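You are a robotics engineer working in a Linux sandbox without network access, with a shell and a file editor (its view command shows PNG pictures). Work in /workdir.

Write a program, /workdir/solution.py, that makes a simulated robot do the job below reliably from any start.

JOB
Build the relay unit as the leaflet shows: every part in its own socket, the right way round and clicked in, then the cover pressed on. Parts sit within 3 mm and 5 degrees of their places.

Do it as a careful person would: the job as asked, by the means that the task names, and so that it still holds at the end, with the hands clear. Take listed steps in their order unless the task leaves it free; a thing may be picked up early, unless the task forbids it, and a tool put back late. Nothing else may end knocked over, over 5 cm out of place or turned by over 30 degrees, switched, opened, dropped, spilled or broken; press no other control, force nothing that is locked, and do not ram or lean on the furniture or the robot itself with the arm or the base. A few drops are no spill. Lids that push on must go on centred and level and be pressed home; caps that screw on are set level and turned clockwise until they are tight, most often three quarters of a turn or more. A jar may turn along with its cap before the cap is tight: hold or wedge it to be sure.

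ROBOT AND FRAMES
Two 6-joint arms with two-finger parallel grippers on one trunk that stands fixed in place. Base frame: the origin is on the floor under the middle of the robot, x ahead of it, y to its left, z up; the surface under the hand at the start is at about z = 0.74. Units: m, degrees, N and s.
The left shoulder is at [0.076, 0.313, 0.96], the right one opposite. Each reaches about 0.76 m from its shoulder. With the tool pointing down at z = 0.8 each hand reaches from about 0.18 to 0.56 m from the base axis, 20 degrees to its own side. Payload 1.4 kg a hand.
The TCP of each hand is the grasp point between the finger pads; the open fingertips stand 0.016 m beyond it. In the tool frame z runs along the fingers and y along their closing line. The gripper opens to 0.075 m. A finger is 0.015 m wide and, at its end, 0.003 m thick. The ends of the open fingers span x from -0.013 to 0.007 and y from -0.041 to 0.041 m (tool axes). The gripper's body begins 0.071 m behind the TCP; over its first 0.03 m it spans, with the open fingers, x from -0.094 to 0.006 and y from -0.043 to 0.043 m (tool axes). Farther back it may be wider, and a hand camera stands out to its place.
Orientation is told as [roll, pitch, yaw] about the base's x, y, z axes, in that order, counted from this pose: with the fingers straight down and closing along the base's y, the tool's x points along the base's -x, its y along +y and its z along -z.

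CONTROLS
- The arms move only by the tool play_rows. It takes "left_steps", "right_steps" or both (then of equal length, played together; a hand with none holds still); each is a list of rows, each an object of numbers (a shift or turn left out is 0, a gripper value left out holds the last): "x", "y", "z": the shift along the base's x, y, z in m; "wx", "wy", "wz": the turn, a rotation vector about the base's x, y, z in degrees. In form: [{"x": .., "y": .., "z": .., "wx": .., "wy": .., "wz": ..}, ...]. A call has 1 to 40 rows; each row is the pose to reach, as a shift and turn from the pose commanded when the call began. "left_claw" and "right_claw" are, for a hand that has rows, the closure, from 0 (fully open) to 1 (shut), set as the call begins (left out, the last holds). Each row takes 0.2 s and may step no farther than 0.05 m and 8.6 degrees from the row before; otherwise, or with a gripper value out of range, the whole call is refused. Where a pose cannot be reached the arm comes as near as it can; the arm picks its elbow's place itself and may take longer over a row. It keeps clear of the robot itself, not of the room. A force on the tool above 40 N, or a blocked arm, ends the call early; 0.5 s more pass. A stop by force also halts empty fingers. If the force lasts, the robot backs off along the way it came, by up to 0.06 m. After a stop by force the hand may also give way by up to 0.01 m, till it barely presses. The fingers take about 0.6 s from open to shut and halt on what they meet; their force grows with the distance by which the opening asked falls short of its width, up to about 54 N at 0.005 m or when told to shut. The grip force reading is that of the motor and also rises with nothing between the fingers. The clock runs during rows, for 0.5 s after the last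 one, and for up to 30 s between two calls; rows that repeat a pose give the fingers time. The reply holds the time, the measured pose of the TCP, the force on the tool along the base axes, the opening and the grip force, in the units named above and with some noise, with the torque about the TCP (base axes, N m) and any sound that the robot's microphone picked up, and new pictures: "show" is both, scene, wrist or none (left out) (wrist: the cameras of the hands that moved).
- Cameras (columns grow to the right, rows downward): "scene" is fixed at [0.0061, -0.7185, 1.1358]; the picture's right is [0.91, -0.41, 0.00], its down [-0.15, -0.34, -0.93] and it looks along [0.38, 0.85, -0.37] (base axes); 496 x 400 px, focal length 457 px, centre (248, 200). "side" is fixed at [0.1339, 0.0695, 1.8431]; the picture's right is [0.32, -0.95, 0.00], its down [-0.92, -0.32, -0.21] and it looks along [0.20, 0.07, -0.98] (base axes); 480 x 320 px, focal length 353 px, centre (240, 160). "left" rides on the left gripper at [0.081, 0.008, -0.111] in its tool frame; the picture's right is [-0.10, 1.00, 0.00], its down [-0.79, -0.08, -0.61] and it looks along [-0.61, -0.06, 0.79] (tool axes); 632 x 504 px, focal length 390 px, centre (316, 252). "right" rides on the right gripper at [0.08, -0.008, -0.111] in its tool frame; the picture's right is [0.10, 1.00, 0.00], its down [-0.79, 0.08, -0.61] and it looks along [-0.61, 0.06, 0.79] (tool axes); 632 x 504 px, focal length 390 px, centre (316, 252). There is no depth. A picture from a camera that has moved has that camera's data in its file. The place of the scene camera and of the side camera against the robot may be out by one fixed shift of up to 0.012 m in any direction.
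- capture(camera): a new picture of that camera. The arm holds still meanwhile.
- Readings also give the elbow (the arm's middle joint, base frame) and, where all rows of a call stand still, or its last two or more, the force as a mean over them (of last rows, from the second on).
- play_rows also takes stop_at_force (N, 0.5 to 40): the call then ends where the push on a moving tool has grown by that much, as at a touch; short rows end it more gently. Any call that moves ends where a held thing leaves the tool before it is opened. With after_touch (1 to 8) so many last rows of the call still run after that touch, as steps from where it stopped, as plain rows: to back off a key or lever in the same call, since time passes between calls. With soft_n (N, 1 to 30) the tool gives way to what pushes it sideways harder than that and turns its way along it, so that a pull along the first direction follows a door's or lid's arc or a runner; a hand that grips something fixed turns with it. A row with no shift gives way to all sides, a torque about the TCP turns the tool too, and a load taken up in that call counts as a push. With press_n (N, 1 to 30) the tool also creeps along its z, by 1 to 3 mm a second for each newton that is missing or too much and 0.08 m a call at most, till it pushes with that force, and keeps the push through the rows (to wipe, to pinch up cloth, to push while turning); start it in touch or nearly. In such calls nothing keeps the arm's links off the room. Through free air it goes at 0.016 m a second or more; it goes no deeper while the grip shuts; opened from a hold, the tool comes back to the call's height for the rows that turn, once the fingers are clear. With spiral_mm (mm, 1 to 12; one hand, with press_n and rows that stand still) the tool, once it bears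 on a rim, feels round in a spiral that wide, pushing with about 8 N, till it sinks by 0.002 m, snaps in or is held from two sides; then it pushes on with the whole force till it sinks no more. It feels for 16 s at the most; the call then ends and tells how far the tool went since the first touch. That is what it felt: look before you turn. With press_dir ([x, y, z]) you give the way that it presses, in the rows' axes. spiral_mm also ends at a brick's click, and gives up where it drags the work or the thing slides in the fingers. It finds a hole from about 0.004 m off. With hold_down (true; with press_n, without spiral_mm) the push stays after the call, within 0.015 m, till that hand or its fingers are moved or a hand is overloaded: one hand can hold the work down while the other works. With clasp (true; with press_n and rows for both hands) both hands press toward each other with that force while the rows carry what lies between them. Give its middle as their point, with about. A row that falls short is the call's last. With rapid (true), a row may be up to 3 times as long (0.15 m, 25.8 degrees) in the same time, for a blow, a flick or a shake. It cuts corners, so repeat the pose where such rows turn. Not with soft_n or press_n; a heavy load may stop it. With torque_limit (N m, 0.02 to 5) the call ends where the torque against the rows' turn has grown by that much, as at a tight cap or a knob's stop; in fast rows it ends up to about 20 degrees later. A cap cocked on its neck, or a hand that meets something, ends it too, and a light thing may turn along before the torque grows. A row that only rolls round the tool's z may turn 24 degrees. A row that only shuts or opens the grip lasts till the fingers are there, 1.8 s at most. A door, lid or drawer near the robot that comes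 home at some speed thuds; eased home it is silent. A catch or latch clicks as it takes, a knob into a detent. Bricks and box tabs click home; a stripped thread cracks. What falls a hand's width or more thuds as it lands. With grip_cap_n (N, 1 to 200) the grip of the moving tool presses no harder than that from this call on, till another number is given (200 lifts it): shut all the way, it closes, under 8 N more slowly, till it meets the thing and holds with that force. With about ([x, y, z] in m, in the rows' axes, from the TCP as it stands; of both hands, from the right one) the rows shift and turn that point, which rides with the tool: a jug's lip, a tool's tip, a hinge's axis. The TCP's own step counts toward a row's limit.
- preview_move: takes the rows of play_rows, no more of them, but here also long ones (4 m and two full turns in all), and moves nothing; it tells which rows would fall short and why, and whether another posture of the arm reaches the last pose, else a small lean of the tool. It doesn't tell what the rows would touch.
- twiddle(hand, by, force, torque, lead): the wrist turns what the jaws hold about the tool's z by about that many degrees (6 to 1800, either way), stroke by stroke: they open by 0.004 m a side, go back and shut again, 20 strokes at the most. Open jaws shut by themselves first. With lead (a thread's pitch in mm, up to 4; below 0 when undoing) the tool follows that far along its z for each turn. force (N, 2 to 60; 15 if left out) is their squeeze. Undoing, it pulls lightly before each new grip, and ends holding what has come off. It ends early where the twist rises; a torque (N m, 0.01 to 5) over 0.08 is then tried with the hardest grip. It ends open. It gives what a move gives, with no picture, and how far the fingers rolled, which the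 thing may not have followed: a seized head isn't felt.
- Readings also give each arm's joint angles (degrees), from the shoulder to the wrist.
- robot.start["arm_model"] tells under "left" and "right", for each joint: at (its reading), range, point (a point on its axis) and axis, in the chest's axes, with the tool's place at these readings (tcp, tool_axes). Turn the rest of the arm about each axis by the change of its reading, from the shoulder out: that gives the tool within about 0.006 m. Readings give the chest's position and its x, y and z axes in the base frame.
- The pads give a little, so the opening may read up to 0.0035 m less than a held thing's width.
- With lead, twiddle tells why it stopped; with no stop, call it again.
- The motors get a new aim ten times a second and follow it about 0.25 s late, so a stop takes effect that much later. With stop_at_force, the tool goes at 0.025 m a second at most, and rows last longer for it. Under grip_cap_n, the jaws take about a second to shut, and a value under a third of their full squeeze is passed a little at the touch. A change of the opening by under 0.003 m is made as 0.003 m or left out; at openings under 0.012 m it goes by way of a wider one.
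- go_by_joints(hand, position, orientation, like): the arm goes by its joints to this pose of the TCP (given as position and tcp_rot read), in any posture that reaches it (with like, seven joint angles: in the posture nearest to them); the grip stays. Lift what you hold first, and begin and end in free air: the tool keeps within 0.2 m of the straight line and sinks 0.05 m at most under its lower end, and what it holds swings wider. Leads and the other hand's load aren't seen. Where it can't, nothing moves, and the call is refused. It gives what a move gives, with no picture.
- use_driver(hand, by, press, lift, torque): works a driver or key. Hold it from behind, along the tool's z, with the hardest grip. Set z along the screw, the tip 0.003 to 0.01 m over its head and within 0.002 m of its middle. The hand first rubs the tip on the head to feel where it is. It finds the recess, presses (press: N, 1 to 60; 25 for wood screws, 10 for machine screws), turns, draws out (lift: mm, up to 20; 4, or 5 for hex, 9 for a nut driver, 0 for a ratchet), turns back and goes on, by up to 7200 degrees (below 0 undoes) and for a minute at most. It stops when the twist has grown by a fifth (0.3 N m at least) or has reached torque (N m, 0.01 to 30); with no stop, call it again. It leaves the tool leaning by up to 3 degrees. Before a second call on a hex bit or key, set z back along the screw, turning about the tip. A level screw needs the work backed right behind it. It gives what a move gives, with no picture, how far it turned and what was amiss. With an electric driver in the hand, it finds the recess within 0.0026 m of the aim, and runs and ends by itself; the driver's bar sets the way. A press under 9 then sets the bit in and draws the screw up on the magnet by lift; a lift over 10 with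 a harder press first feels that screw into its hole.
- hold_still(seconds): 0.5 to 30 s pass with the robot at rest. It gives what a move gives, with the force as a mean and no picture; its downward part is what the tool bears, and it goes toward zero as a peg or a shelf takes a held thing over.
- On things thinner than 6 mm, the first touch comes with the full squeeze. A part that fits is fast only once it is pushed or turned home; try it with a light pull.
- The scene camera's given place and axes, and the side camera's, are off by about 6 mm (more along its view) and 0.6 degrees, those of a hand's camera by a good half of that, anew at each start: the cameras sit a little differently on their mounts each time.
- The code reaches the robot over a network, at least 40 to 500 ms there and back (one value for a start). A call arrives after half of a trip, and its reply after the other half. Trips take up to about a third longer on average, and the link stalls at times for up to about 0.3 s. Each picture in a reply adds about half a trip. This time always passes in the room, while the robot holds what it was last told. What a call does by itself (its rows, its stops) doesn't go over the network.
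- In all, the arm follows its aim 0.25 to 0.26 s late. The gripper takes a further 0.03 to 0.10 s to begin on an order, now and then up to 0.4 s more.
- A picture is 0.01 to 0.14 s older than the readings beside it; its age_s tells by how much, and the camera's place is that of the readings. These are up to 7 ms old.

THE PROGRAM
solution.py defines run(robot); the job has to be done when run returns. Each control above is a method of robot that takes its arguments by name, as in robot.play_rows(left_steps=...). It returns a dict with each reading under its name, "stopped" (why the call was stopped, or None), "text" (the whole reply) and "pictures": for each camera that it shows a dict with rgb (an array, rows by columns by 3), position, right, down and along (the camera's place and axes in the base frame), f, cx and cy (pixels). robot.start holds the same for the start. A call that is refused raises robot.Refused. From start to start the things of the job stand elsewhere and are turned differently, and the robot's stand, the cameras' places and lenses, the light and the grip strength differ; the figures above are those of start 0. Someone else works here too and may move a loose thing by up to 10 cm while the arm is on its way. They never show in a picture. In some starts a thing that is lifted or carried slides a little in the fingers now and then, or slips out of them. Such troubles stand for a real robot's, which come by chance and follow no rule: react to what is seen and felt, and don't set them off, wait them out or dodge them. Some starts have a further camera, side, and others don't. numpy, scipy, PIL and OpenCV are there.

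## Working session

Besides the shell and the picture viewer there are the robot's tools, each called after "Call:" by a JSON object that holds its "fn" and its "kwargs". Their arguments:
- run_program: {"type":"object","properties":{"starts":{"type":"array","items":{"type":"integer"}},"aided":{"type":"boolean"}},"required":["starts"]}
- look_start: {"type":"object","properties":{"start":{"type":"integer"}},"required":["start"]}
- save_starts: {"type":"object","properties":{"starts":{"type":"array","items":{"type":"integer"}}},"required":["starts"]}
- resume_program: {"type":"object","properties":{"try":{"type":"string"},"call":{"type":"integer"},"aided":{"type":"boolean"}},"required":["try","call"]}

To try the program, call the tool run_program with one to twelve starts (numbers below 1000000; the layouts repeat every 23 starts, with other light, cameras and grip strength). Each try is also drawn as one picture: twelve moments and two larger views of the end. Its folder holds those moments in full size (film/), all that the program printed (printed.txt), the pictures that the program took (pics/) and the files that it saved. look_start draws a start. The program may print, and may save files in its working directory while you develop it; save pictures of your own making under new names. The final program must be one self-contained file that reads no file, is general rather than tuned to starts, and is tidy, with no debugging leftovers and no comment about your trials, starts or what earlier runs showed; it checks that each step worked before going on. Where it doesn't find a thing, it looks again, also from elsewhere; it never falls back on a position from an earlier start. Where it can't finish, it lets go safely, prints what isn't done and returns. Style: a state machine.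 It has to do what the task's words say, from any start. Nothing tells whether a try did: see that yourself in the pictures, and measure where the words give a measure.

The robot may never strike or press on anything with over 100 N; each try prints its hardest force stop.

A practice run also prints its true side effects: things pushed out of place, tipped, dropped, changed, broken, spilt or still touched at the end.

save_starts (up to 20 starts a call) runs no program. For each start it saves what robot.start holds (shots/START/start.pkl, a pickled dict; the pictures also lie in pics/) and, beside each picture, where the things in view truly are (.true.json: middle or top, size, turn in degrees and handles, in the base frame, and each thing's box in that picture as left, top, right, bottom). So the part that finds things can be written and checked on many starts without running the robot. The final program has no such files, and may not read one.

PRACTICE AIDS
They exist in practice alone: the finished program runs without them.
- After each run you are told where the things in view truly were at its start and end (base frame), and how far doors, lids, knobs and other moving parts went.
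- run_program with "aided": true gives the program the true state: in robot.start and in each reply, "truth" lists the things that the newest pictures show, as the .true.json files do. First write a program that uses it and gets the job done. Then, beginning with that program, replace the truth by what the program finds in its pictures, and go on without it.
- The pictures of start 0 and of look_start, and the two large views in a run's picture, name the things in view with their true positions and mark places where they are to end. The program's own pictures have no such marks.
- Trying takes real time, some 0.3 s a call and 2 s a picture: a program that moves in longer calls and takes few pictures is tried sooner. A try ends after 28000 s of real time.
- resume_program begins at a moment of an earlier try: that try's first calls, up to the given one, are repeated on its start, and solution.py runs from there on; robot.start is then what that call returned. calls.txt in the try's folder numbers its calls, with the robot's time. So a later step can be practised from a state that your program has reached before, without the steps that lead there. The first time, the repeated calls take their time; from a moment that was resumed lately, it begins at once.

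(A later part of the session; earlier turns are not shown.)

View /workdir/view/a.png

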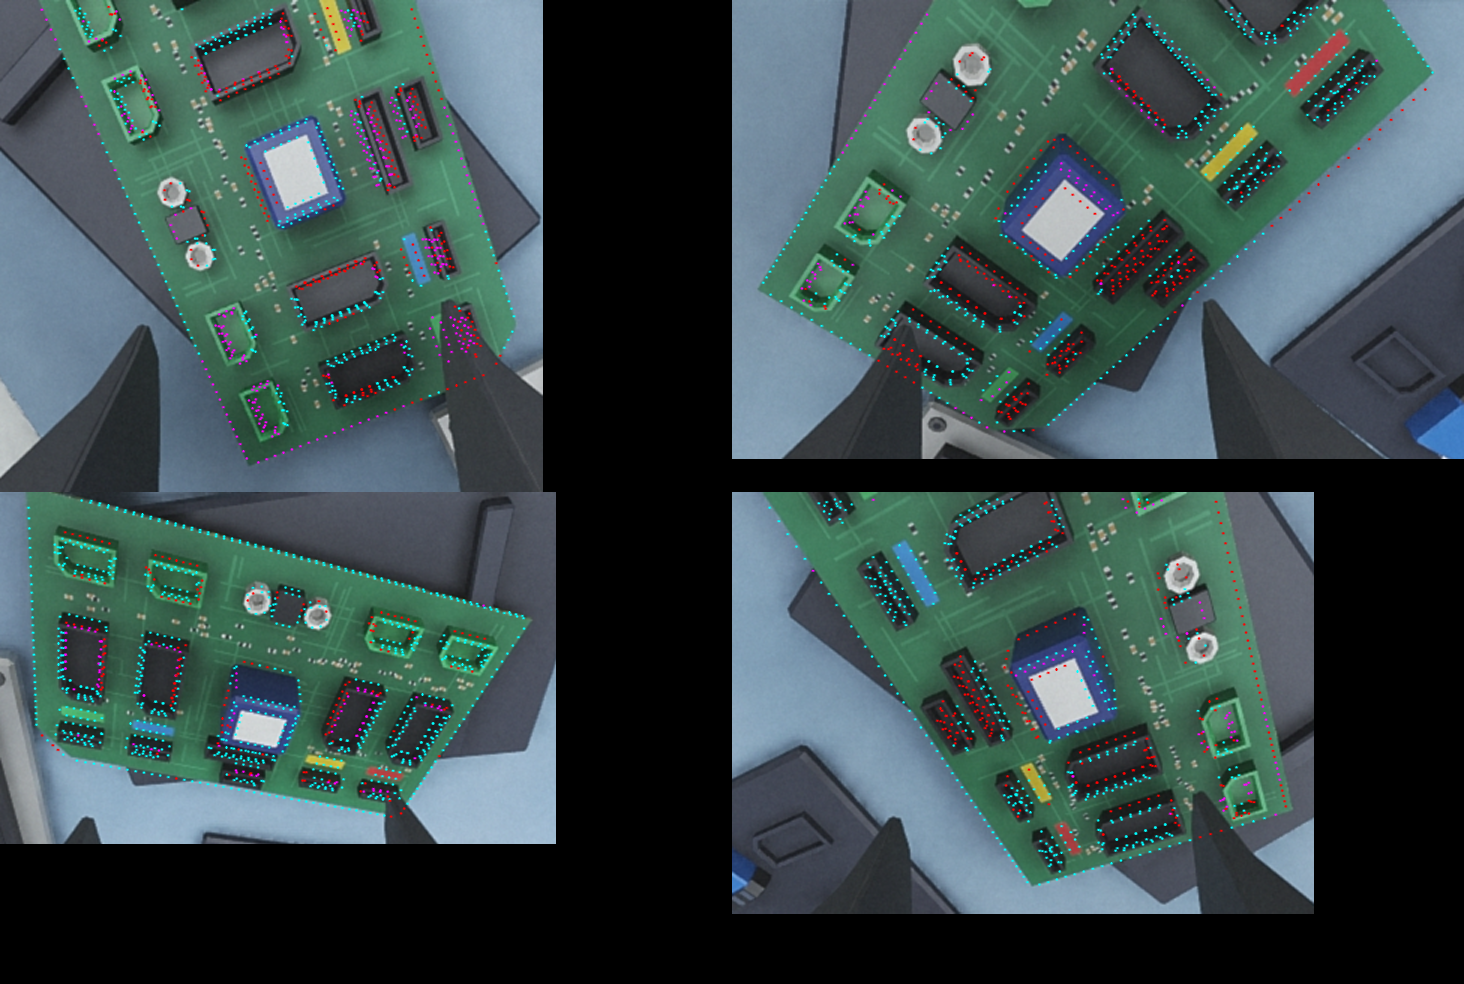

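```bash
cd /workdir; ls; ls dev src tools view runs
```

```text
dev
pics
runs
shots
solution.py
src
start0
tools
view
dev:
__pycache__
crops.py
dl.py
k0.py
mfit.py
ortho.py
pb.pkl
pm.py

runs:
003_start1
004_start1
005_start1
006_start0
006_start1
006_start10
006_start11
006_start2
006_start3
006_start4
006_start5
006_start6
006_start7
006_start8
006_start9
007_start1
007_start4
007_start8

src:
a_base.py
b_shape.py
c_models.py
d_fit.py

tools:
listing.py
mont.py

view:
a.png
b.png
```

```bash
cd /workdir; cat src/a_base.py src/b_shape.py src/c_models.py src/d_fit.py
```

```text
import itertools
import math

import cv2
import numpy as np
from numpy.lib.stride_tricks import sliding_window_view

cv2.setNumThreads(1)

# ----------------------------------------------------------------------------- frames (mm, degrees)

TABLE = 740.0
UP = np.array([0.0, 0.0, 1.0])
SIDE = {"left": 1, "right": -1}
OTHER = {"left": "right", "right": "left"}


def unit(v):
    v = np.asarray(v, float)
    return v / (np.linalg.norm(v, axis=-1, keepdims=True) + 1e-12)


def turn(vector):
    """Rotation matrix of a rotation vector in radians."""
    return cv2.Rodrigues(np.asarray(vector, float))[0]


def turn_of(rot):
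    """Rotation vector, in radians, of a rotation matrix."""
    skew = 0.5 * np.array([rot[2, 1] - rot[1, 2], rot[0, 2] - rot[2, 0], rot[1, 0] - rot[0, 1]])
    sine, cosine = np.linalg.norm(skew), 0.5 * (rot[0, 0] + rot[1, 1] + rot[2, 2] - 1)
    if cosine < -0.99:
        return cv2.Rodrigues(np.ascontiguousarray(rot[:3, :3]))[0].ravel()
    return skew * (math.atan2(sine, cosine) / sine if sine > 1e-9 else 1.0)


def frame(rot=None, at=None):
    pose = np.eye(4)
    if rot is not None:
        pose[:3, :3] = rot
    if at is not None:
        pose[:3, 3] = at
    return pose


def shift(x=0.0, y=0.0, z=0.0):
    return frame(None, (x, y, z))


def spin(axis, degrees):
    """Pose that turns about the x, y or z axis (0, 1, 2)."""
    c, s = math.cos(math.radians(degrees)), math.sin(math.radians(degrees))
    i, j = (axis + 1) % 3, (axis + 2) % 3
    pose = np.eye(4)
    pose[i, i], pose[i, j], pose[j, i], pose[j, j] = c, -s, s, c
    return pose


def inverse(pose):
    return frame(pose[:3, :3].T, -pose[:3, :3].T @ pose[:3, 3])


def carry(pose, points):
    return np.asarray(points, float) @ pose[:3, :3].T + pose[:3, 3]


def nudge(pose, step):
    """The pose after a small step (shift, turn in radians) along and about its own axes."""
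    return pose @ frame(turn(step[3:]), step[:3])


def step_to(pose, goal):
    """The step that nudges pose to goal."""
    rest = inverse(pose) @ goal
    return np.r_[rest[:3, 3], turn_of(rest)]


def apart(pose, goal):
    """Distance and angle between two poses."""
    step = step_to(pose, goal)
    return np.linalg.norm(step[:3]), math.degrees(np.linalg.norm(step[3:]))


def blend(pose, goal, share):
    return nudge(pose, step_to(pose, goal) * share)


def step_map(pose):
    """Matrix that turns a step of the frame A into the same motion as a step of A @ pose."""
    back, (x, y, z) = pose[:3, :3].T, pose[:3, 3]
    out = np.zeros((6, 6))
    out[:3, :3] = out[3:, 3:] = back
    out[:3, 3:] = -back @ np.array([[0, -z, y], [z, 0, -x], [-y, x, 0]])
    return out


def stiffness(mm, degrees):
    """Information matrix of a pose known to these standard deviations (numbers or triples)."""
    return np.diag(1 / np.r_[np.broadcast_to(mm, 3), np.radians(np.broadcast_to(degrees, 3))] ** 2)


def heading(pose):
    return math.degrees(math.atan2(pose[1, 0], pose[0, 0]))


def slant(pose):
    return math.degrees(math.acos(np.clip(pose[2, 2], -1, 1)))
from a_base import *

# ----------------------------------------------------------------------------- shapes


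def rect(width, depth, x=0.0, y=0.0, cut=0.0):
    """Outline of a rectangle; cut takes off its +x +y corner."""
    a, b = width / 2, depth / 2
    corner = [(a, b - cut), (a - cut, b)] if cut else [(a, b)]
    return np.array([(-a, -b), (a, -b)] + corner + [(-a, b)]) + (x, y)


def disc(radius, x=0.0, y=0.0, phase=0.5):
    angles = (np.arange(8) + phase) * math.pi / 4
    return np.c_[x + radius * np.cos(angles), y + radius * np.sin(angles)]


def grow(outline, by):
    """A convex outline with every side moved outward."""
    sides = unit(np.roll(outline, -1, 0) - outline)
    out = np.c_[sides[:, 1], -sides[:, 0]]
    before = np.roll(out, 1, 0)
    return outline + by * (out + before) / (1 + (out * before).sum(1, keepdims=True))


class Shape:
    """Flat convex faces with a paint each."""

    def __init__(self):
        self.polygons, self.paints = [], []

    def face(self, points, paint):
        points = np.asarray(points, float)
        self.polygons.append(points[np.minimum(np.arange(8), len(points) - 1)])
        self.paints.append(paint)

    def patch(self, outline, z, paint, place=np.eye(4)):
        """A printed mark: a face that lies just above the plane z."""
        self.face(carry(place, np.c_[outline, np.full(len(outline), z + 0.03)]), paint)

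    def loft(self, levels, paint, caps=True, place=np.eye(4)):
        """Join outlines, each given with its height, by side faces."""
        rings = [carry(place, np.c_[outline, np.full(len(outline), z)]) for outline, z in levels]
        for low, high in zip(rings, rings[1:]):
            for i in range(len(low)):
                self.face([low[i - 1], low[i], high[i], high[i - 1]], paint)
        if caps:
            self.face(rings[0][::-1], paint)
            self.face(rings[-1], paint)

    def prism(self, outline, low, high, paint, place=np.eye(4)):
        self.loft([(outline, low), (outline, high)], paint, place=place)

    def socket(self, bore, low, high, wall, lead, paint):
        """A wall round a hole whose mouth is widened by lead."""
        outer = grow(bore, wall)
        self.loft([(outer, low), (outer, high), (grow(bore, lead), high), (bore, high - lead), (bore, low)],
                  paint, caps=False)

    def add(self, other, place=np.eye(4)):
        self.polygons += [carry(place, polygon) for polygon in other.polygons]
        self.paints += other.paints
        return self

    def done(self):
        self.corners = np.array(self.polygons)
        after = np.roll(self.corners, -1, 1)
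        self.normals = unit(np.cross(self.corners, after).sum(1))
        keys = [(paint, *np.round(normal * 4).astype(int)) for paint, normal in zip(self.paints, self.normals)]
        names = list(dict.fromkeys(keys))
        self.group = np.array([names.index(key) for key in keys])
        self.group_paint = [name[0] for name in names]
        self.group_normal = self.normals[[keys.index(name) for name in names]]
        real = np.linalg.norm(after - self.corners, axis=2) > 1e-6
        self.edge_face = np.nonzero(real)[0]
        self.edge_from, self.edge_to = self.corners[real], after[real]
        middles = np.round((self.edge_from + self.edge_to) * 10).astype(int)
        self.edge_name = np.unique(middles, axis=0, return_inverse=True)[1].ravel()
        self.points = np.unique(np.round(self.edge_from, 2), axis=0)
        self.low, self.high = self.points.min(0), self.points.max(0)
        self.middle = (self.low + self.high) / 2
        return self
from b_shape import *

PAINT = {
    "black": (45, 45, 48), "finger": (62, 62, 64), "grey": (120, 120, 132), "wall": (92, 92, 102), "frame": (62, 62, 68),
    "plate": (185, 185, 185), "screw": (105, 105, 108), "key": (205, 190, 70), "tray": (80, 80, 95),
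    "pcb": (55, 125, 75), "white": (225, 225, 228), "navy": (65, 80, 160), "metal": (175, 180, 185),
    "green": (75, 175, 100), "blue": (65, 125, 210), "orange": (215, 130, 55), "red": (205, 60, 60),
    "yellow": (215, 195, 65), "gold": (205, 185, 120),
}
from c_models import *

# ----------------------------------------------------------------------------- pictures and pose fitting


class View:
    """A picture with its camera's pose, and the things that stand in the way as (shape, pose) in the camera's frame."""

    def __init__(self, picture, pose):
        self.rgb = picture["rgb"]
        self.smooth = cv2.GaussianBlur(self.rgb.astype(np.float32), (0, 0), 0.6)
        self.focal = picture["f"]
        self.centre = np.array([picture["cx"], picture["cy"]]) - 0.5
        self.size = np.array(self.rgb.shape[1::-1])
        self.pose = pose
        self.blockers = []
        self.gain = np.ones(3)

    def flatten(self, local):
        return local[..., :2] / np.maximum(local[..., 2:], 1.0) * self.focal + self.centre

    def project(self, points):
        return self.flatten(carry(inverse(self.pose), points))

    def rays(self, pixels):
        flat = (np.asarray(pixels, float) - self.centre) / self.focal
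        return np.concatenate([flat, np.ones(flat.shape[:-1] + (1,))], -1) @ self.pose[:3, :3].T

    def ground(self, pixels, height):
        """Where the rays of these pixels meet a level plane."""
        rays = self.rays(pixels)
        return self.pose[:3, 3] + rays * (height - self.pose[2, 3]) / np.minimum(rays[..., 2:], -1e-3)

    def window(self, shape, local, margin):
        """Left, top, right and bottom of the part of the picture round a shape, or None."""
        points = carry(local, shape.points)
        pixels = self.flatten(points[points[:, 2] > 20])
        if len(pixels) == 0:
            return None
        low = np.maximum(np.floor(pixels.min(0) - margin), 0).astype(int)
        high = np.minimum(np.ceil(pixels.max(0) + margin), self.size).astype(int)
        return (*low, *high) if (high - low > 8).all() else None

    def draw(self, things, window, fine):
        """Number of the nearest face at each of fine x fine points a pixel (-1: none), for (shape, pose) pairs."""
        left, top, right, bottom = window
        width, height = (right - left) * fine, (bottom - top) * fine
        faces, nearness = np.full((height, width), -1, np.int16), np.zeros((height, width), np.float32)
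        columns, rows = np.arange(width, dtype=np.float32), np.arange(height, dtype=np.float32)
        middle, focal = (self.centre - (left, top) + 0.5) * fine - 0.5, self.focal * fine
        first = 0
        for shape, local in things:
            corners, normals = carry(local, shape.corners), shape.normals @ local[:3, :3].T
            offsets = (corners[:, 0] * normals).sum(1)
            flat = corners[..., :2] / np.maximum(corners[..., 2:], 1.0) * focal + middle
            low = np.maximum(np.ceil(flat.min(1)), 0).astype(int)
            high = np.minimum(np.floor(flat.max(1)) + 1, (width, height)).astype(int)
            shown = np.nonzero((offsets < -1e-6) & (corners[..., 2].min(1) > 10) & (high > low).all(1))[0]
            flat, planes = flat[shown], normals[shown] / offsets[shown, None] / (focal, focal, 1)
            planes[:, 2] -= planes[:, :2] @ middle
            sides = np.roll(flat, -1, 1) - flat
            slopes = sides[..., 0] / np.where(np.abs(sides[..., 1]) < 1e-6, 1, sides[..., 1])
            starts = flat[..., 0] - slopes * flat[..., 1]
            lefts = np.where(sides[..., 1] > 1e-6, starts, -1e12)
            rights = np.where(sides[..., 1] < -1e-6, starts, 1e12)
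            for k, (i, (x0, y0), (x1, y1), (a, b, c)) in enumerate(
                    zip(shown.tolist(), low[shown].tolist(), high[shown].tolist(), planes.tolist())):
                x, y = columns[x0:x1], rows[y0:y1, None]
                run = y * slopes[k]
                near = a * x + (b * y + c)
                seen = (x >= (run + lefts[k]).max(1, keepdims=True).astype(np.float32))
                seen &= x <= (run + rights[k]).min(1, keepdims=True).astype(np.float32)
                seen &= near > nearness[y0:y1, x0:x1]
                np.copyto(nearness[y0:y1, x0:x1], near, where=seen)
                np.copyto(faces[y0:y1, x0:x1], first + i, where=seen)
            first += len(shape.corners)
        return faces


def sample(image, x, y):
    return cv2.remap(image, x.astype(np.float32), y.astype(np.float32), cv2.INTER_LINEAR,
                     borderMode=cv2.BORDER_REPLICATE)


class Sketch:
    """A shape drawn into a view, and how well the picture's edges match its edges at each small offset."""

    HALF = 4
    TAPER = np.exp(-0.5 * (np.arange(-HALF, HALF + 1) / 3.0) ** 2).astype(np.float32)
    NOISE = 150.0
    FLOOR = 0.04

    def __init__(self, view, shape, pose, reach, learn, extras=()):
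        self.view, self.shape, self.count = view, shape, 0
        back = inverse(view.pose)
        self.local = back @ pose
        self.window = view.window(shape, self.local, reach + 6)
        if self.window is None:
            return
        left, top, right, bottom = self.window
        self.fine = 3 if (right - left) * (bottom - top) < 30000 else 2 if reach < 5 else 1
        self.things = [(shape, self.local)] + [(other, back @ place) for other, place in extras] + view.blockers
        self.faces = view.draw(self.things, self.window, self.fine)
        self.real = view.smooth[top:bottom, left:right]
        self.colour_in(learn)
        self.find_edges(reach)
        if self.count:
            self.match(reach)

    def colour_in(self, learn):
        """Colour each group of faces: by its paint or, with learn, as the picture shows it."""
        firsts = np.cumsum([0] + [len(shape.group_paint) for shape, _ in self.things])
        total, self.own = firsts[-1], firsts[1]
        self.group = np.concatenate([shape.group + first for (shape, _), first in zip(self.things, firsts)] + [[total]])
        self.paints = np.array([PAINT[paint] for shape, _ in self.things for paint in shape.group_paint], float)
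        rise = np.concatenate([shape.group_normal @ (self.view.pose @ local)[2, :3] for shape, local in self.things])
        palette = self.paints * self.view.gain * (0.66 + 0.34 * np.clip(rise, -0.3, 1))[:, None]
        self.labels = labels = self.group[self.faces[self.fine // 2::self.fine, self.fine // 2::self.fine]].astype(np.int16)
        self.pure = cv2.erode(labels, None) == cv2.dilate(labels, None)
        if learn:
            weights, flat = np.where(self.pure, 1.0, 0.05).ravel(), labels.ravel()
            sums = np.stack([np.bincount(flat, weights * self.real[..., c].ravel(), total + 1) for c in range(3)], 1)
            palette = (sums[:-1] + 0.1 * palette) / (np.bincount(flat, weights, total + 1)[:-1, None] + 0.1)
        self.palette = palette
        table = np.zeros((total + 1, 4), np.uint8)
        table[:-1] = np.c_[np.clip(palette, 0, 255), np.full(total, 255)]
        drawn = table[self.group].view(np.uint32)[:, 0][self.faces].view(np.uint8).reshape(*self.faces.shape, 4)
        drawn = cv2.resize(drawn, self.real.shape[1::-1], interpolation=cv2.INTER_AREA)
        self.drawn = cv2.GaussianBlur(drawn.astype(np.float32), (0, 0), 0.8)

    def find_edges(self, reach):
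        """Pick points along the shape's visible edges."""
        shape, view = self.shape, self.view
        start, end = carry(self.local, shape.edge_from), carry(self.local, shape.edge_to)
        facing = ((shape.normals[shape.edge_face] @ self.local[:3, :3].T) * start).sum(1) < 0
        along = view.flatten(end) - view.flatten(start)
        lengths = np.linalg.norm(along, axis=1) * (facing & (start[:, 2] > 10) & (end[:, 2] > 10))
        self.spacing = float(np.clip(lengths.sum() / 2500, 2.5, 9))
        counts = np.minimum((lengths / self.spacing).astype(int), 150)
        edge = np.repeat(np.arange(len(counts)), counts)
        index = np.arange(len(edge)) - np.repeat(np.cumsum(counts) - counts, counts)
        share = ((index + 1) / (counts[edge] + 1))[:, None]
        pixels = view.flatten(start[edge] + share * (end - start)[edge])
        normals = unit(along[edge])[:, ::-1] * (-1, 1)
        keep = ((pixels > 4) & (pixels < view.size - 5)).all(1)

        def face_at(offset):
            x, y = ((pixels + offset * normals - self.window[:2] + 0.5) * self.fine).astype(int).T
            return self.faces[np.clip(y, 0, self.faces.shape[0] - 1), np.clip(x, 0, self.faces.shape[1] - 1)]

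        gap = 0.15 + 0.7 / self.fine
        inner, outer = face_at(-gap), face_at(gap)
        keep &= (inner == shape.edge_face[edge]) & (self.group[inner] != self.group[outer])
        blocker = len(self.group) - 1 - sum(len(other.corners) for other, _ in view.blockers)
        keep &= face_at(-2.5) < blocker
        kept = np.nonzero(keep)[0]
        twins = shape.edge_name[edge] * 400 + np.where(
            (shape.edge_to - shape.edge_from)[edge] @ (1, 0.37, 0.11) > 0, index, counts[edge] - 1 - index)
        kept = kept[np.unique(twins[kept], return_index=True)[1]]
        self.edge, self.share, self.count = edge[kept], share[kept], len(kept)
        self.pixels, self.normals = pixels[kept], normals[kept]
        self.points = shape.edge_from[self.edge] + self.share * (shape.edge_to - shape.edge_from)[self.edge]

    def match(self, reach):
        """Compare the drawn and the real colour steps across each edge point, at offsets of half a pixel."""
        half, wide = self.HALF, int(2 * reach)
        self.offsets = np.arange(-wide, wide + 1) * 0.5

        def across(image, origin, steps, lateral):
            spots = (self.pixels - origin + lateral * self.normals[:, ::-1] * (1, -1))[:, None]
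            spots = spots + self.normals[:, None] * (np.arange(-steps, steps + 1) * 0.5)[:, None]
            return sample(image, spots[..., 0], spots[..., 1])

        real = sum(across(self.view.smooth, 0, wide + half + 1, side) for side in (-0.7, 0.7)) / 2
        drawn = across(self.drawn, self.window[:2], half + 1, 0)
        open_ends = 255.1 - drawn[:, [0, -1], 3]
        lean = (open_ends[:, 1] / open_ends.sum(1))[:, None, None]
        ground = (1 - lean) * real[:, :2 * wide + 1] + lean * real[:, -2 * wide - 1:]
        real_step, drawn_step = real[:, 2:] - real[:, :-2], drawn[:, 2:] - drawn[:, :-2]
        colour, cover = drawn_step[..., :3], drawn_step[..., 3] / 255
        windows = sliding_window_view(real_step, 2 * half + 1, axis=1)
        common = np.einsum("ndct,ntc->nd", windows, colour * self.TAPER[:, None])
        common -= (np.einsum("ndct,nt->ndc", windows, cover * self.TAPER) * ground).sum(2)
        real_power = sliding_window_view((real_step ** 2).sum(2), 2 * half + 1, axis=1) @ self.TAPER
        drawn_power = ((colour ** 2).sum(2) @ self.TAPER)[:, None] + (cover ** 2 @ self.TAPER)[:, None] * (ground ** 2).sum(2)
        drawn_power -= 2 * np.einsum("ndc,nc->nd", ground, np.einsum("ntc,nt->nc", colour, cover * self.TAPER))
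        drawn_power = np.maximum(drawn_power, 0)
        balance = (4 * real_power * drawn_power / ((real_power + drawn_power) ** 2 + 1)) ** 0.15
        agreement = balance * common / np.sqrt((real_power + self.NOISE) * (drawn_power + self.NOISE))
        self.likeness = np.exp(6 * (agreement - 1))
        self.strength = drawn_power[:, wide] / (drawn_power[:, wide] + 4 * self.NOISE)

    def slopes(self, pose):
        """Offsets of the edge points at another pose, and their derivatives by a step of that pose."""
        local = inverse(self.view.pose) @ pose
        points = carry(local, self.points)
        offsets = ((self.view.flatten(points) - self.pixels) * self.normals).sum(1)
        pull = np.c_[self.normals, -(self.normals * points[:, :2]).sum(1) / points[:, 2]]
        pull = (pull * self.view.focal / points[:, 2:]) @ local[:3, :3]
        return offsets, np.c_[pull, np.cross(self.points, pull)]

    def pulls(self, offsets, spread):
        """For each edge point: how far off the matching edge lies, and how surely there is one."""
        gaps = self.offsets - offsets[:, None]
        near = np.exp(-0.5 * (gaps / spread) ** 2)
        weights = self.likeness * near
        mass = weights.sum(1) + 1e-12
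        return (weights * gaps).sum(1) / mass, mass / (mass + self.FLOOR * 5 * spread)


class Fit:
    """A fitted pose; info is its information matrix, quality the share of the expected edges that was found."""

    def __init__(self, pose, info, quality, sketches):
        self.pose, self.info, self.quality, self.sketches = pose, info, quality, sketches
        self.count = sum(sketch.count for sketch in sketches)


def fit_pose(shape, pose, views, reaches=(6, 3, 2), prior=None, trust=None, extras=(), blind=1):
    """Pose at which the shape's edges lie on the views' edges.

    Each reach is one pass that looks so many pixels across the edges; the first blind passes use the paints' own
    colours. prior is the pose expected beforehand, trust its information matrix.
    """
    prior = pose if prior is None else prior
    trust = stiffness(30, 20) if trust is None else trust
    info, quality, sketches = np.zeros((6, 6)), 0.0, []
    for number, reach in enumerate(reaches):
        sketches = [Sketch(view, shape, pose, reach, number >= blind, extras) for view in views]
        sketches = [sketch for sketch in sketches if sketch.count >= 8]
        if not sketches:
            return Fit(pose, np.zeros((6, 6)), 0.0, [])
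        for spread in np.geomspace(reach * 0.6, max(0.6, reach * 0.15), 9):
            info, push, found, wanted = np.zeros((6, 6)), np.zeros(6), 0.0, 1e-9
            for sketch in sketches:
                offsets, slopes = sketch.slopes(pose)
                gaps, sure = sketch.pulls(offsets, spread)
                weights = sure ** 2 / (0.3 + spread ** 2)
                info += (slopes.T * weights) @ slopes
                push += slopes.T @ (weights * gaps) * (1 + 0.25 / spread ** 2)
                found += sure @ sketch.strength
                wanted += sketch.strength.sum()
            pose = nudge(pose, np.linalg.solve(info + trust, push + trust @ step_to(pose, prior)))
            quality = found / wanted
    return Fit(pose, info, quality, sketches)
```

```bash
cd /workdir; cat dev/mfit.py dev/pm.py dev/dl.py
```

```text
"""offline: fit model parameters over many views"""
import sys; sys.path.insert(0,'/workdir/src'); sys.path.insert(0,'/workdir/dev')
from d_fit import *
import pickle,time
np.set_printoptions(precision=2,suppress=True,linewidth=170)
def campose(p): 
    R=np.c_[p['right'],p['down'],p['along']]; u,_,v=np.linalg.svd(R); return frame(u@v,np.array(p['position'])*1000)
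def load(run): return pickle.load(open(f'/workdir/runs/{run}/log.pkl','rb'))
def overlay(view,shape,pose,sc=2,margin=12,extras=(),gam=1,edges=True):
    sk=Sketch(view,shape,pose,margin,True,extras)
    if sk.window is None: return np.zeros((10,10,3),'u1')
    l,t,r,b=sk.window; im=(255*(view.rgb[t:b,l:r]/255.)**gam).astype('u1'); im=cv2.resize(im,None,fx=sc,fy=sc,interpolation=cv2.INTER_CUBIC)
    if sk.count and edges:
        g,s=sk.pulls(np.zeros(sk.count),.6)
        for p,w,st in zip(sk.pixels,s,sk.strength):
            cv2.circle(im,tuple(np.round(((p-(l,t)+.5)*sc-.5)*16).astype(int)),10,(0,255,255) if w>.5 else (255,0,0) if st>.5 else (255,0,255),-1,cv2.LINE_AA,4)
    return im
def sheet(ims,cols,f='/workdir/view/a.png'):
    ims=list(ims); h=max(i.shape[0] for i in ims); w=max(i.shape[1] for i in ims)
    ims=[np.pad(i,((0,h-i.shape[0]),(0,w-i.shape[1]),(0,0))) for i in ims]
    while len(ims)%cols: ims.append(ims[0]*0)
    cv2.imwrite(f,np.vstack([np.hstack(ims[i:i+cols]) for i in range(0,len(ims),cols)])[...,::-1])
def label(im,s): cv2.putText(im,str(s),(2,14),0,.5,(255,255,0),1); return im
def bundle(build,par,free,views,poses,passes=(4,3,2,2),sig=3.,extra=None):
    """each view has its own object pose; free = names of parameters. extra: 'f','k1' lens terms are only reported"""
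    par=dict(par); p0=dict(par); poses=list(poses)
    for reach in passes:
        sh=build(par); dS=[]
        for k in free:
            q=dict(par); q[k]+=.05; s2=build(q); dS.append(((s2.edge_from-sh.edge_from)/.05,(s2.edge_to-sh.edge_to)/.05))
        data=[]
        for i,v in enumerate(views):
            sk=Sketch(v,sh,poses[i],reach,True)
            if sk.count<20: continue
            o,J=sk.slopes(poses[i])
            Jp=np.stack([((a[sk.edge]*(1-sk.share)+b[sk.edge]*sk.share)*J[:,:3]).sum(1) for a,b in dS],1) if free else np.zeros((sk.count,0))
            if extra:
                c=(sk.pixels-v.centre); rn=(c*sk.normals).sum(1)
                Jp=np.c_[Jp,rn/100,rn*(c**2).sum(1)/v.focal**2/100,sk.normals]
            sk.faces=sk.drawn=None; data.append((i,sk,J,Jp))
        n=data[0][3].shape[1]; dp=np.zeros(n); dx={i:np.zeros(6) for i,*_ in data}
        pri=np.r_[[p0[k]-par[k] for k in free],np.zeros(n-len(free))]
        for spread in np.geomspace(reach*.6,.6,10):
            A=np.eye(n)/sig**2; b=A@(pri-dp); keep=[]; res=[]
            for i,sk,J,Jp in data:
                g,s=sk.pulls(J@dx[i]+Jp@dp,spread); w=s**2/(.3+spread**2); g=g*(1+.25/spread**2); res.append(((w*g*g).sum(),w.sum()))
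                H=np.linalg.inv((J.T*w)@J+stiffness(10,10)); B=(J.T*w)@Jp; r=J.T@(w*g)
                A+=(Jp.T*w)@Jp-B.T@H@B; b+=Jp.T@(w*g)-B.T@H@r; keep.append((i,H,B,r))
            st=np.linalg.solve(A,b); dp+=st
            for i,H,B,r in keep: dx[i]+=H@(r-B@st)
        for i in dx: poses[i]=nudge(poses[i],dx[i])
        for k,d in zip(free,dp): par[k]+=d
    sd=np.sqrt(np.diag(np.linalg.inv(A))); res=np.sum(res,0)
    print(' '.join(f'{k}={par[k]:.2f}'+(f'(±{s:.1f})' if s>.15 else '') for k,s in zip(free,sd)),'| rms px %.2f'%np.sqrt(res[0]/res[1]), ('lens df%% k1%% dcx dcy %s ± %s'%(dp[len(free):],sd[len(free):])) if extra else '')
    return par,poses
from mfit import *
from types import SimpleNamespace as NS
import json,os
def getp(n,d):
    f=f'/workdir/dev/par_{n}.json'
    return {**d,**json.load(open(f))} if os.path.exists(f) else dict(d)
def putp(n,p): json.dump(p,open(f'/workdir/dev/par_{n}.json','w'))
NEST0=dict(pw=234,pd=164,ph=8,pb=1,sx=110,sy=75,sr=3.8,sh=1,fw=210,fd=140,fh=14,gw=196,gd=126,ow=194,od=124,oh=26,iw=186,id=116,lead=2,leadz=3,fl=11,tx=72,ty=45,tr=4.5,th=16,kc=15)
def nest(p):
    p=NS(**p); s=Shape(); o=rect(p.pw,p.pd)
    s.loft([(o,0),(o,p.ph-p.pb),(grow(o,-p.pb),p.ph)],'plate')
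    for a in(-1,1):
        for b in(-1,1): s.prism(disc(p.sr,a*p.sx,b*p.sy),p.ph,p.ph+p.sh,'screw')
    f=rect(p.fw,p.fd); g=rect(p.gw,p.gd); s.loft([(f,p.ph),(f,p.fh),(g,p.fh),(g,p.ph)],'frame',False); s.patch(g,p.ph,'black')
    o=rect(p.ow,p.od); i=rect(p.iw,p.id)
    s.loft([(o,p.ph),(o,p.oh),(grow(i,p.lead),p.oh),(i,p.oh-p.leadz),(i,p.fl)],'wall',False); s.patch(i,p.fl,'grey')
    for a in(-1,0,1):
        for b in(-1,1): s.prism(disc(p.tr,a*p.tx,b*p.ty),p.fl,p.th,'grey')
    x,y=p.iw/2,p.id/2; k=np.array([(x,y-p.kc),(x,y),(x-p.kc,y)])
    s.loft([(k,p.fl),(k,p.oh-p.leadz),(k+p.lead,p.oh+.05)],'key')
    return s.done()
BOARD0=dict(w=184,d=114,t=1.6,cut=14,x1=73,x2=42.5,ry=0,rw=13.6,rd=29.6,rcut=4,rwall=1.6,rlead=.6,rh=6,fy=38,fw=15.5,fd=2,fwall=1.8,flead=.8,fh=6,ly=29,lw=18,ld=4.5,
  by=-40,bw=16.4,bd=8.4,bcut=3,bwall=1.6,blead=.6,bh=5,tw=26,td=26,th=24,tb=1,tl=18,tld=16,px=11,py=-40,pr=2.4,pwall=2,plead=.7,ph=4,cw=10,cd=12,ch=4,
  hx=0,hy=30,hw=28,hd=4,hwall=1.6,hlead=.6,hh=5,gx=-5,gy=44,gw=15)
def board(p):
    "origin: middle of the top face of the sheet"
    p=NS(**p); s=Shape(); s.prism(rect(p.w,p.d,cut=p.cut),-p.t,0,'pcb')
    for x,c in zip((-p.x1,-p.x2,p.x2,p.x1),('red','yellow','blue','green')):
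        b=rect(p.rw,p.rd,x,p.ry,p.rcut); s.socket(b,0,p.rh,p.rwall,p.rlead,'black'); s.patch(b,0,'frame')
        b=rect(p.fw,p.fd,x,p.fy); s.socket(b,0,p.fh,p.fwall,p.flead,'black'); s.patch(b,0,'frame')
        s.patch(rect(p.lw,p.ld,x,p.ly),0,c)
        s.socket(rect(p.bw,p.bd,x,p.by,p.bcut),0,p.bh,p.bwall,p.blead,'green')
    o=rect(p.tw,p.td); s.loft([(o,0),(o,p.th-p.tb),(grow(o,-p.tb),p.th)],'navy'); s.patch(rect(p.tl,p.tld),p.th,'white')
    for x in(-p.px,p.px): s.socket(disc(p.pr,x,p.py),0,p.ph,p.pwall,p.plead,'white'); s.patch(disc(p.pr,x,p.py),0,'metal')
    s.prism(rect(p.cw,p.cd,0,p.py),0,p.ch,'black')
    for b in(rect(p.hw,p.hd,p.hx,p.hy),rect(p.gw,p.hd,p.gx,p.gy)): s.socket(b,0,p.hh,p.hwall,p.hlead,'black'); s.patch(b,0,'frame')
    return s.done()
def views_of(L,key):
    return [(k,h,View(p,campose(p))) for k,r in enumerate(L) if key in r['tag'] for h,p in r.get('pictures',{}).items()]
def multistart(sh,pose,v,d=(-10,0,10),reaches=(14,7,3)):
    best=None
    for dx in d:
        for dy in d:
            f=fit_pose(sh,shift(dx,dy)@pose,[v],reaches,blind=1)
            if best is None or f.quality>best.quality: best=f
            if best.quality>.75: return best
    return best
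"""dev library: kinematics + logged motion"""
import numpy as np, time, pickle, os
from scipy.spatial.transform import Rotation as Rot
np.set_printoptions(precision=4,suppress=True,linewidth=160)
D=np.diag([-1,1,-1.])
def rv(v): return Rot.from_rotvec(v).as_matrix()
def lg(R): return Rot.from_matrix(R).as_rotvec()
def Rx(a): return rv([np.radians(a),0,0])
def Ry(a): return rv([0,np.radians(a),0])
def Rz(a): return rv([0,0,np.radians(a)])
def T(R=None,p=None):
    M=np.eye(4)
    if R is not None: M[:3,:3]=R
    if p is not None: M[:3,3]=p
    return M
def inv(M): return T(M[:3,:3].T,-M[:3,:3].T@M[:3,3])
def pose(p,e): return T(Rot.from_euler('xyz',e,degrees=True).as_matrix()@D,p)
SG={'left':1,'right':-1}
def uq(h,j):
    s=SG[h]; return np.array([-s*j[0],j[1],j[3],j[4],s*(j[5]-90),-s*j[6]],float)
def jq(h,q):
    s=SG[h]; return [float(v) for v in(-s*q[0],q[1],0,q[2],q[3],90+s*q[4],-s*q[5])]
def fk(h,q):
    M=T(Rz(q[0]),[.06,.3*SG[h],.96])@T(Ry(q[1]),[.02,0,0])@T(Ry(q[2]),[0,0,.264])@T(Ry(q[3]),[-.06,0,.245])@T(Rx(-q[4]),[0,0,.074])@T(Rz(q[5]))@T(None,[.044,0,.1663])
    return M
LO=np.array([-148,-88,2,-88,-88,-118.]); HI=np.array([148,118,175,88,88,118.])
def ik(h,M):
    R=M[:3,:3]; w=M[:3,3]-R@[.044,0,.1663]-[.06,.3*SG[h],.96]
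    a=np.degrees(np.arctan2(w[1],w[0])); Q=Rz(a).T@R; z=Q[:,2]
    b=np.degrees(np.arcsin(z[1])); psi=np.degrees(np.arctan2(z[0],z[2]))%360
    if psi>315: psi-=360
    C=(Ry(psi)@Rx(-b)).T@Q; c=np.degrees(np.arctan2(C[1,0],C[0,0]))
    r=np.hypot(w[0],w[1])-.02-.074*np.sin(np.radians(psi)); zz=w[2]-.074*np.cos(np.radians(psi))
    l1,l2=.264,np.hypot(.06,.245); k=(r*r+zz*zz-l1*l1-l2*l2)/(2*l1*l2)
    if abs(k)>1: return None
    e=np.arccos(k); q2=np.degrees(np.arctan2(r,zz)-np.arctan2(l2*np.sin(e),l1+l2*np.cos(e))); q3=np.degrees(e+np.arctan2(.06,.245))
    q=np.array([a,q2,q3,psi-q2-q3,b,c])
    return q if (q>=LO).all() and (q<=HI).all() else None
def aim(az,tilt,roll=0): 
    "tool tilted outward by tilt toward azimuth az, rolled about its z"
    return Rz(az)@Ry(180-tilt)@Rz(roll)
class Bot:
    def __init__(s,robot):
        s.r=robot; s.last=robot.start; s.log=[]; s.cmd={h:s.read(h) for h in SG}; s.keep('start',robot.start)
    def read(s,h): return pose(s.last[h+'_position'],s.last[h+'_tcp_rot'])
    def keep(s,tag,r):
        d={k:v for k,v in r.items() if k not in('arm_model',)}; d['tag']=tag; d['cmd']={h:s.cmd[h].copy() for h in SG}; s.log.append(d)
        if 'left_position' in r: s.last=r
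        return r
    def rows(s,h,M,n=None,hold=0,v=.035,w=7):
        C=s.cmd[h]; d=M[:3,3]-C[:3,3]; o=np.degrees(lg(M[:3,:3]@C[:3,:3].T))
        n=n or int(max(np.linalg.norm(d)/v,np.linalg.norm(o)/w))+1
        return [dict(zip(('x','y','z','wx','wy','wz'),map(float,np.r_[d,o]*min(1,(i+1)/n)))) for i in range(n+hold)]
    def go(s,h,M,tag='',show='wrist',claw=None,n=None,hold=1,**kw):
        kw[h+'_steps']=s.rows(h,M,n,hold)
        if claw is not None: kw[h+'_claw']=claw
        r=s.r.play_rows(show=show,**kw); s.cmd[h]=M.copy(); s.keep(tag,r)
        if r['stopped']: print('STOPPED',tag,r['stopped'])
        return r
    def snap(s,c,tag=''): 
        r=s.r.capture(camera=c); d=dict(s.last); d['pictures']=r['pictures']; d['truth']=r.get('truth'); return s.keep(tag,d)
    def err(s,h):
        A=s.read(h); C=s.cmd[h]; return np.r_[(A[:3,3]-C[:3,3])*1000,np.degrees(lg(A[:3,:3]@C[:3,:3].T))].round(1)
    def extra(s,r):
        return [l for l in r['text'].split('\n') if not any(l.startswith(k) for k in('clock','left_','right_','chest','left joints','right joints'))]
    def save(s): pickle.dump(s.log,open('log.pkl','wb'))
def _mount(p,r,a):
    a=np.array(a)/np.linalg.norm(a); r=np.array(r)-a*(a@r); r/=np.linalg.norm(r); return T(np.c_[r,np.cross(a,r),a],p)
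MOUNT={'left':_mount([.0806,.0082,-.111],[-.0972,.9953,-.0004],[-.6092,-.0592,.7908]),'right':_mount([.0806,-.0077,-.110],[.0978,.9952,-.0004],[-.6091,.0602,.7908])}
HULL=np.array([[.007,.041,.016],[.007,-.041,.016],[-.013,.041,.016],[-.013,-.041,.016],[-.094,.05,-.071],[-.094,-.05,-.071],[.11,.02,-.11],[.11,-.02,-.11],[0,.06,-.07],[0,-.06,-.07]])
def view_pose(h,tgt,az,tilt,dist,row=130,col=316,floor=.795):
    R=aim(az,tilt); C=MOUNT[h]; ray=C[:3,:3]@[(col-316)/390,(row-252)/390,1]; ray/=np.linalg.norm(ray)
    for d in np.arange(dist,dist+.2,.005):
        M=T(R,np.array(tgt)-R@(C[:3,3]+ray*d))
        if (HULL@R.T+M[:3,3])[:,2].min()>floor: return M
def goq(b,h,M,tag='',claw=None,show='wrist',zmin=.84):
    "joint-space move played as rows, lifted on the way"
    q0=ik(h,b.cmd[h]); q1=ik(h,M); 
    if q0 is None: q0=uq(h,b.last[h+'_joint angles'])
    for n in range(2,80):
        P=[fk(h,q0+(q1-q0)*i/n) for i in range(n+1)]
        far=np.linalg.norm(P[0][:3,3]-P[-1][:3,3])>.12
        if far:
            for i in range(1,n): P[i][2,3]=max(P[i][2,3],min(zmin,min(P[0][2,3]+.02*i,P[n][2,3]+.02*(n-i))))
        if all(np.linalg.norm(P[i][:3,3]-P[i+1][:3,3])<.045 and np.linalg.norm(lg(P[i][:3,:3]@P[i+1][:3,:3].T))<.14 for i in range(n)): break
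    P=P[1:]+[P[-1]]
    while P:
        S,P=P[:30],P[30:]; C=b.cmd[h]
        rows=[dict(zip(('x','y','z','wx','wy','wz'),map(float,np.r_[A[:3,3]-C[:3,3],np.degrees(lg(A[:3,:3]@C[:3,:3].T))]))) for A in S]
        kw={h+'_steps':rows}
        if claw is not None: kw[h+'_claw']=claw
        r=b.r.play_rows(show='none' if P else show,**kw); b.cmd[h]=S[-1]; b.keep(tag,r)
        if r['stopped']: print('STOPPED',tag,r['stopped'])
    return r
def home(h): return T(aim(SG[h]*25,0),[.06+.24,SG[h]*.41,.95])
```

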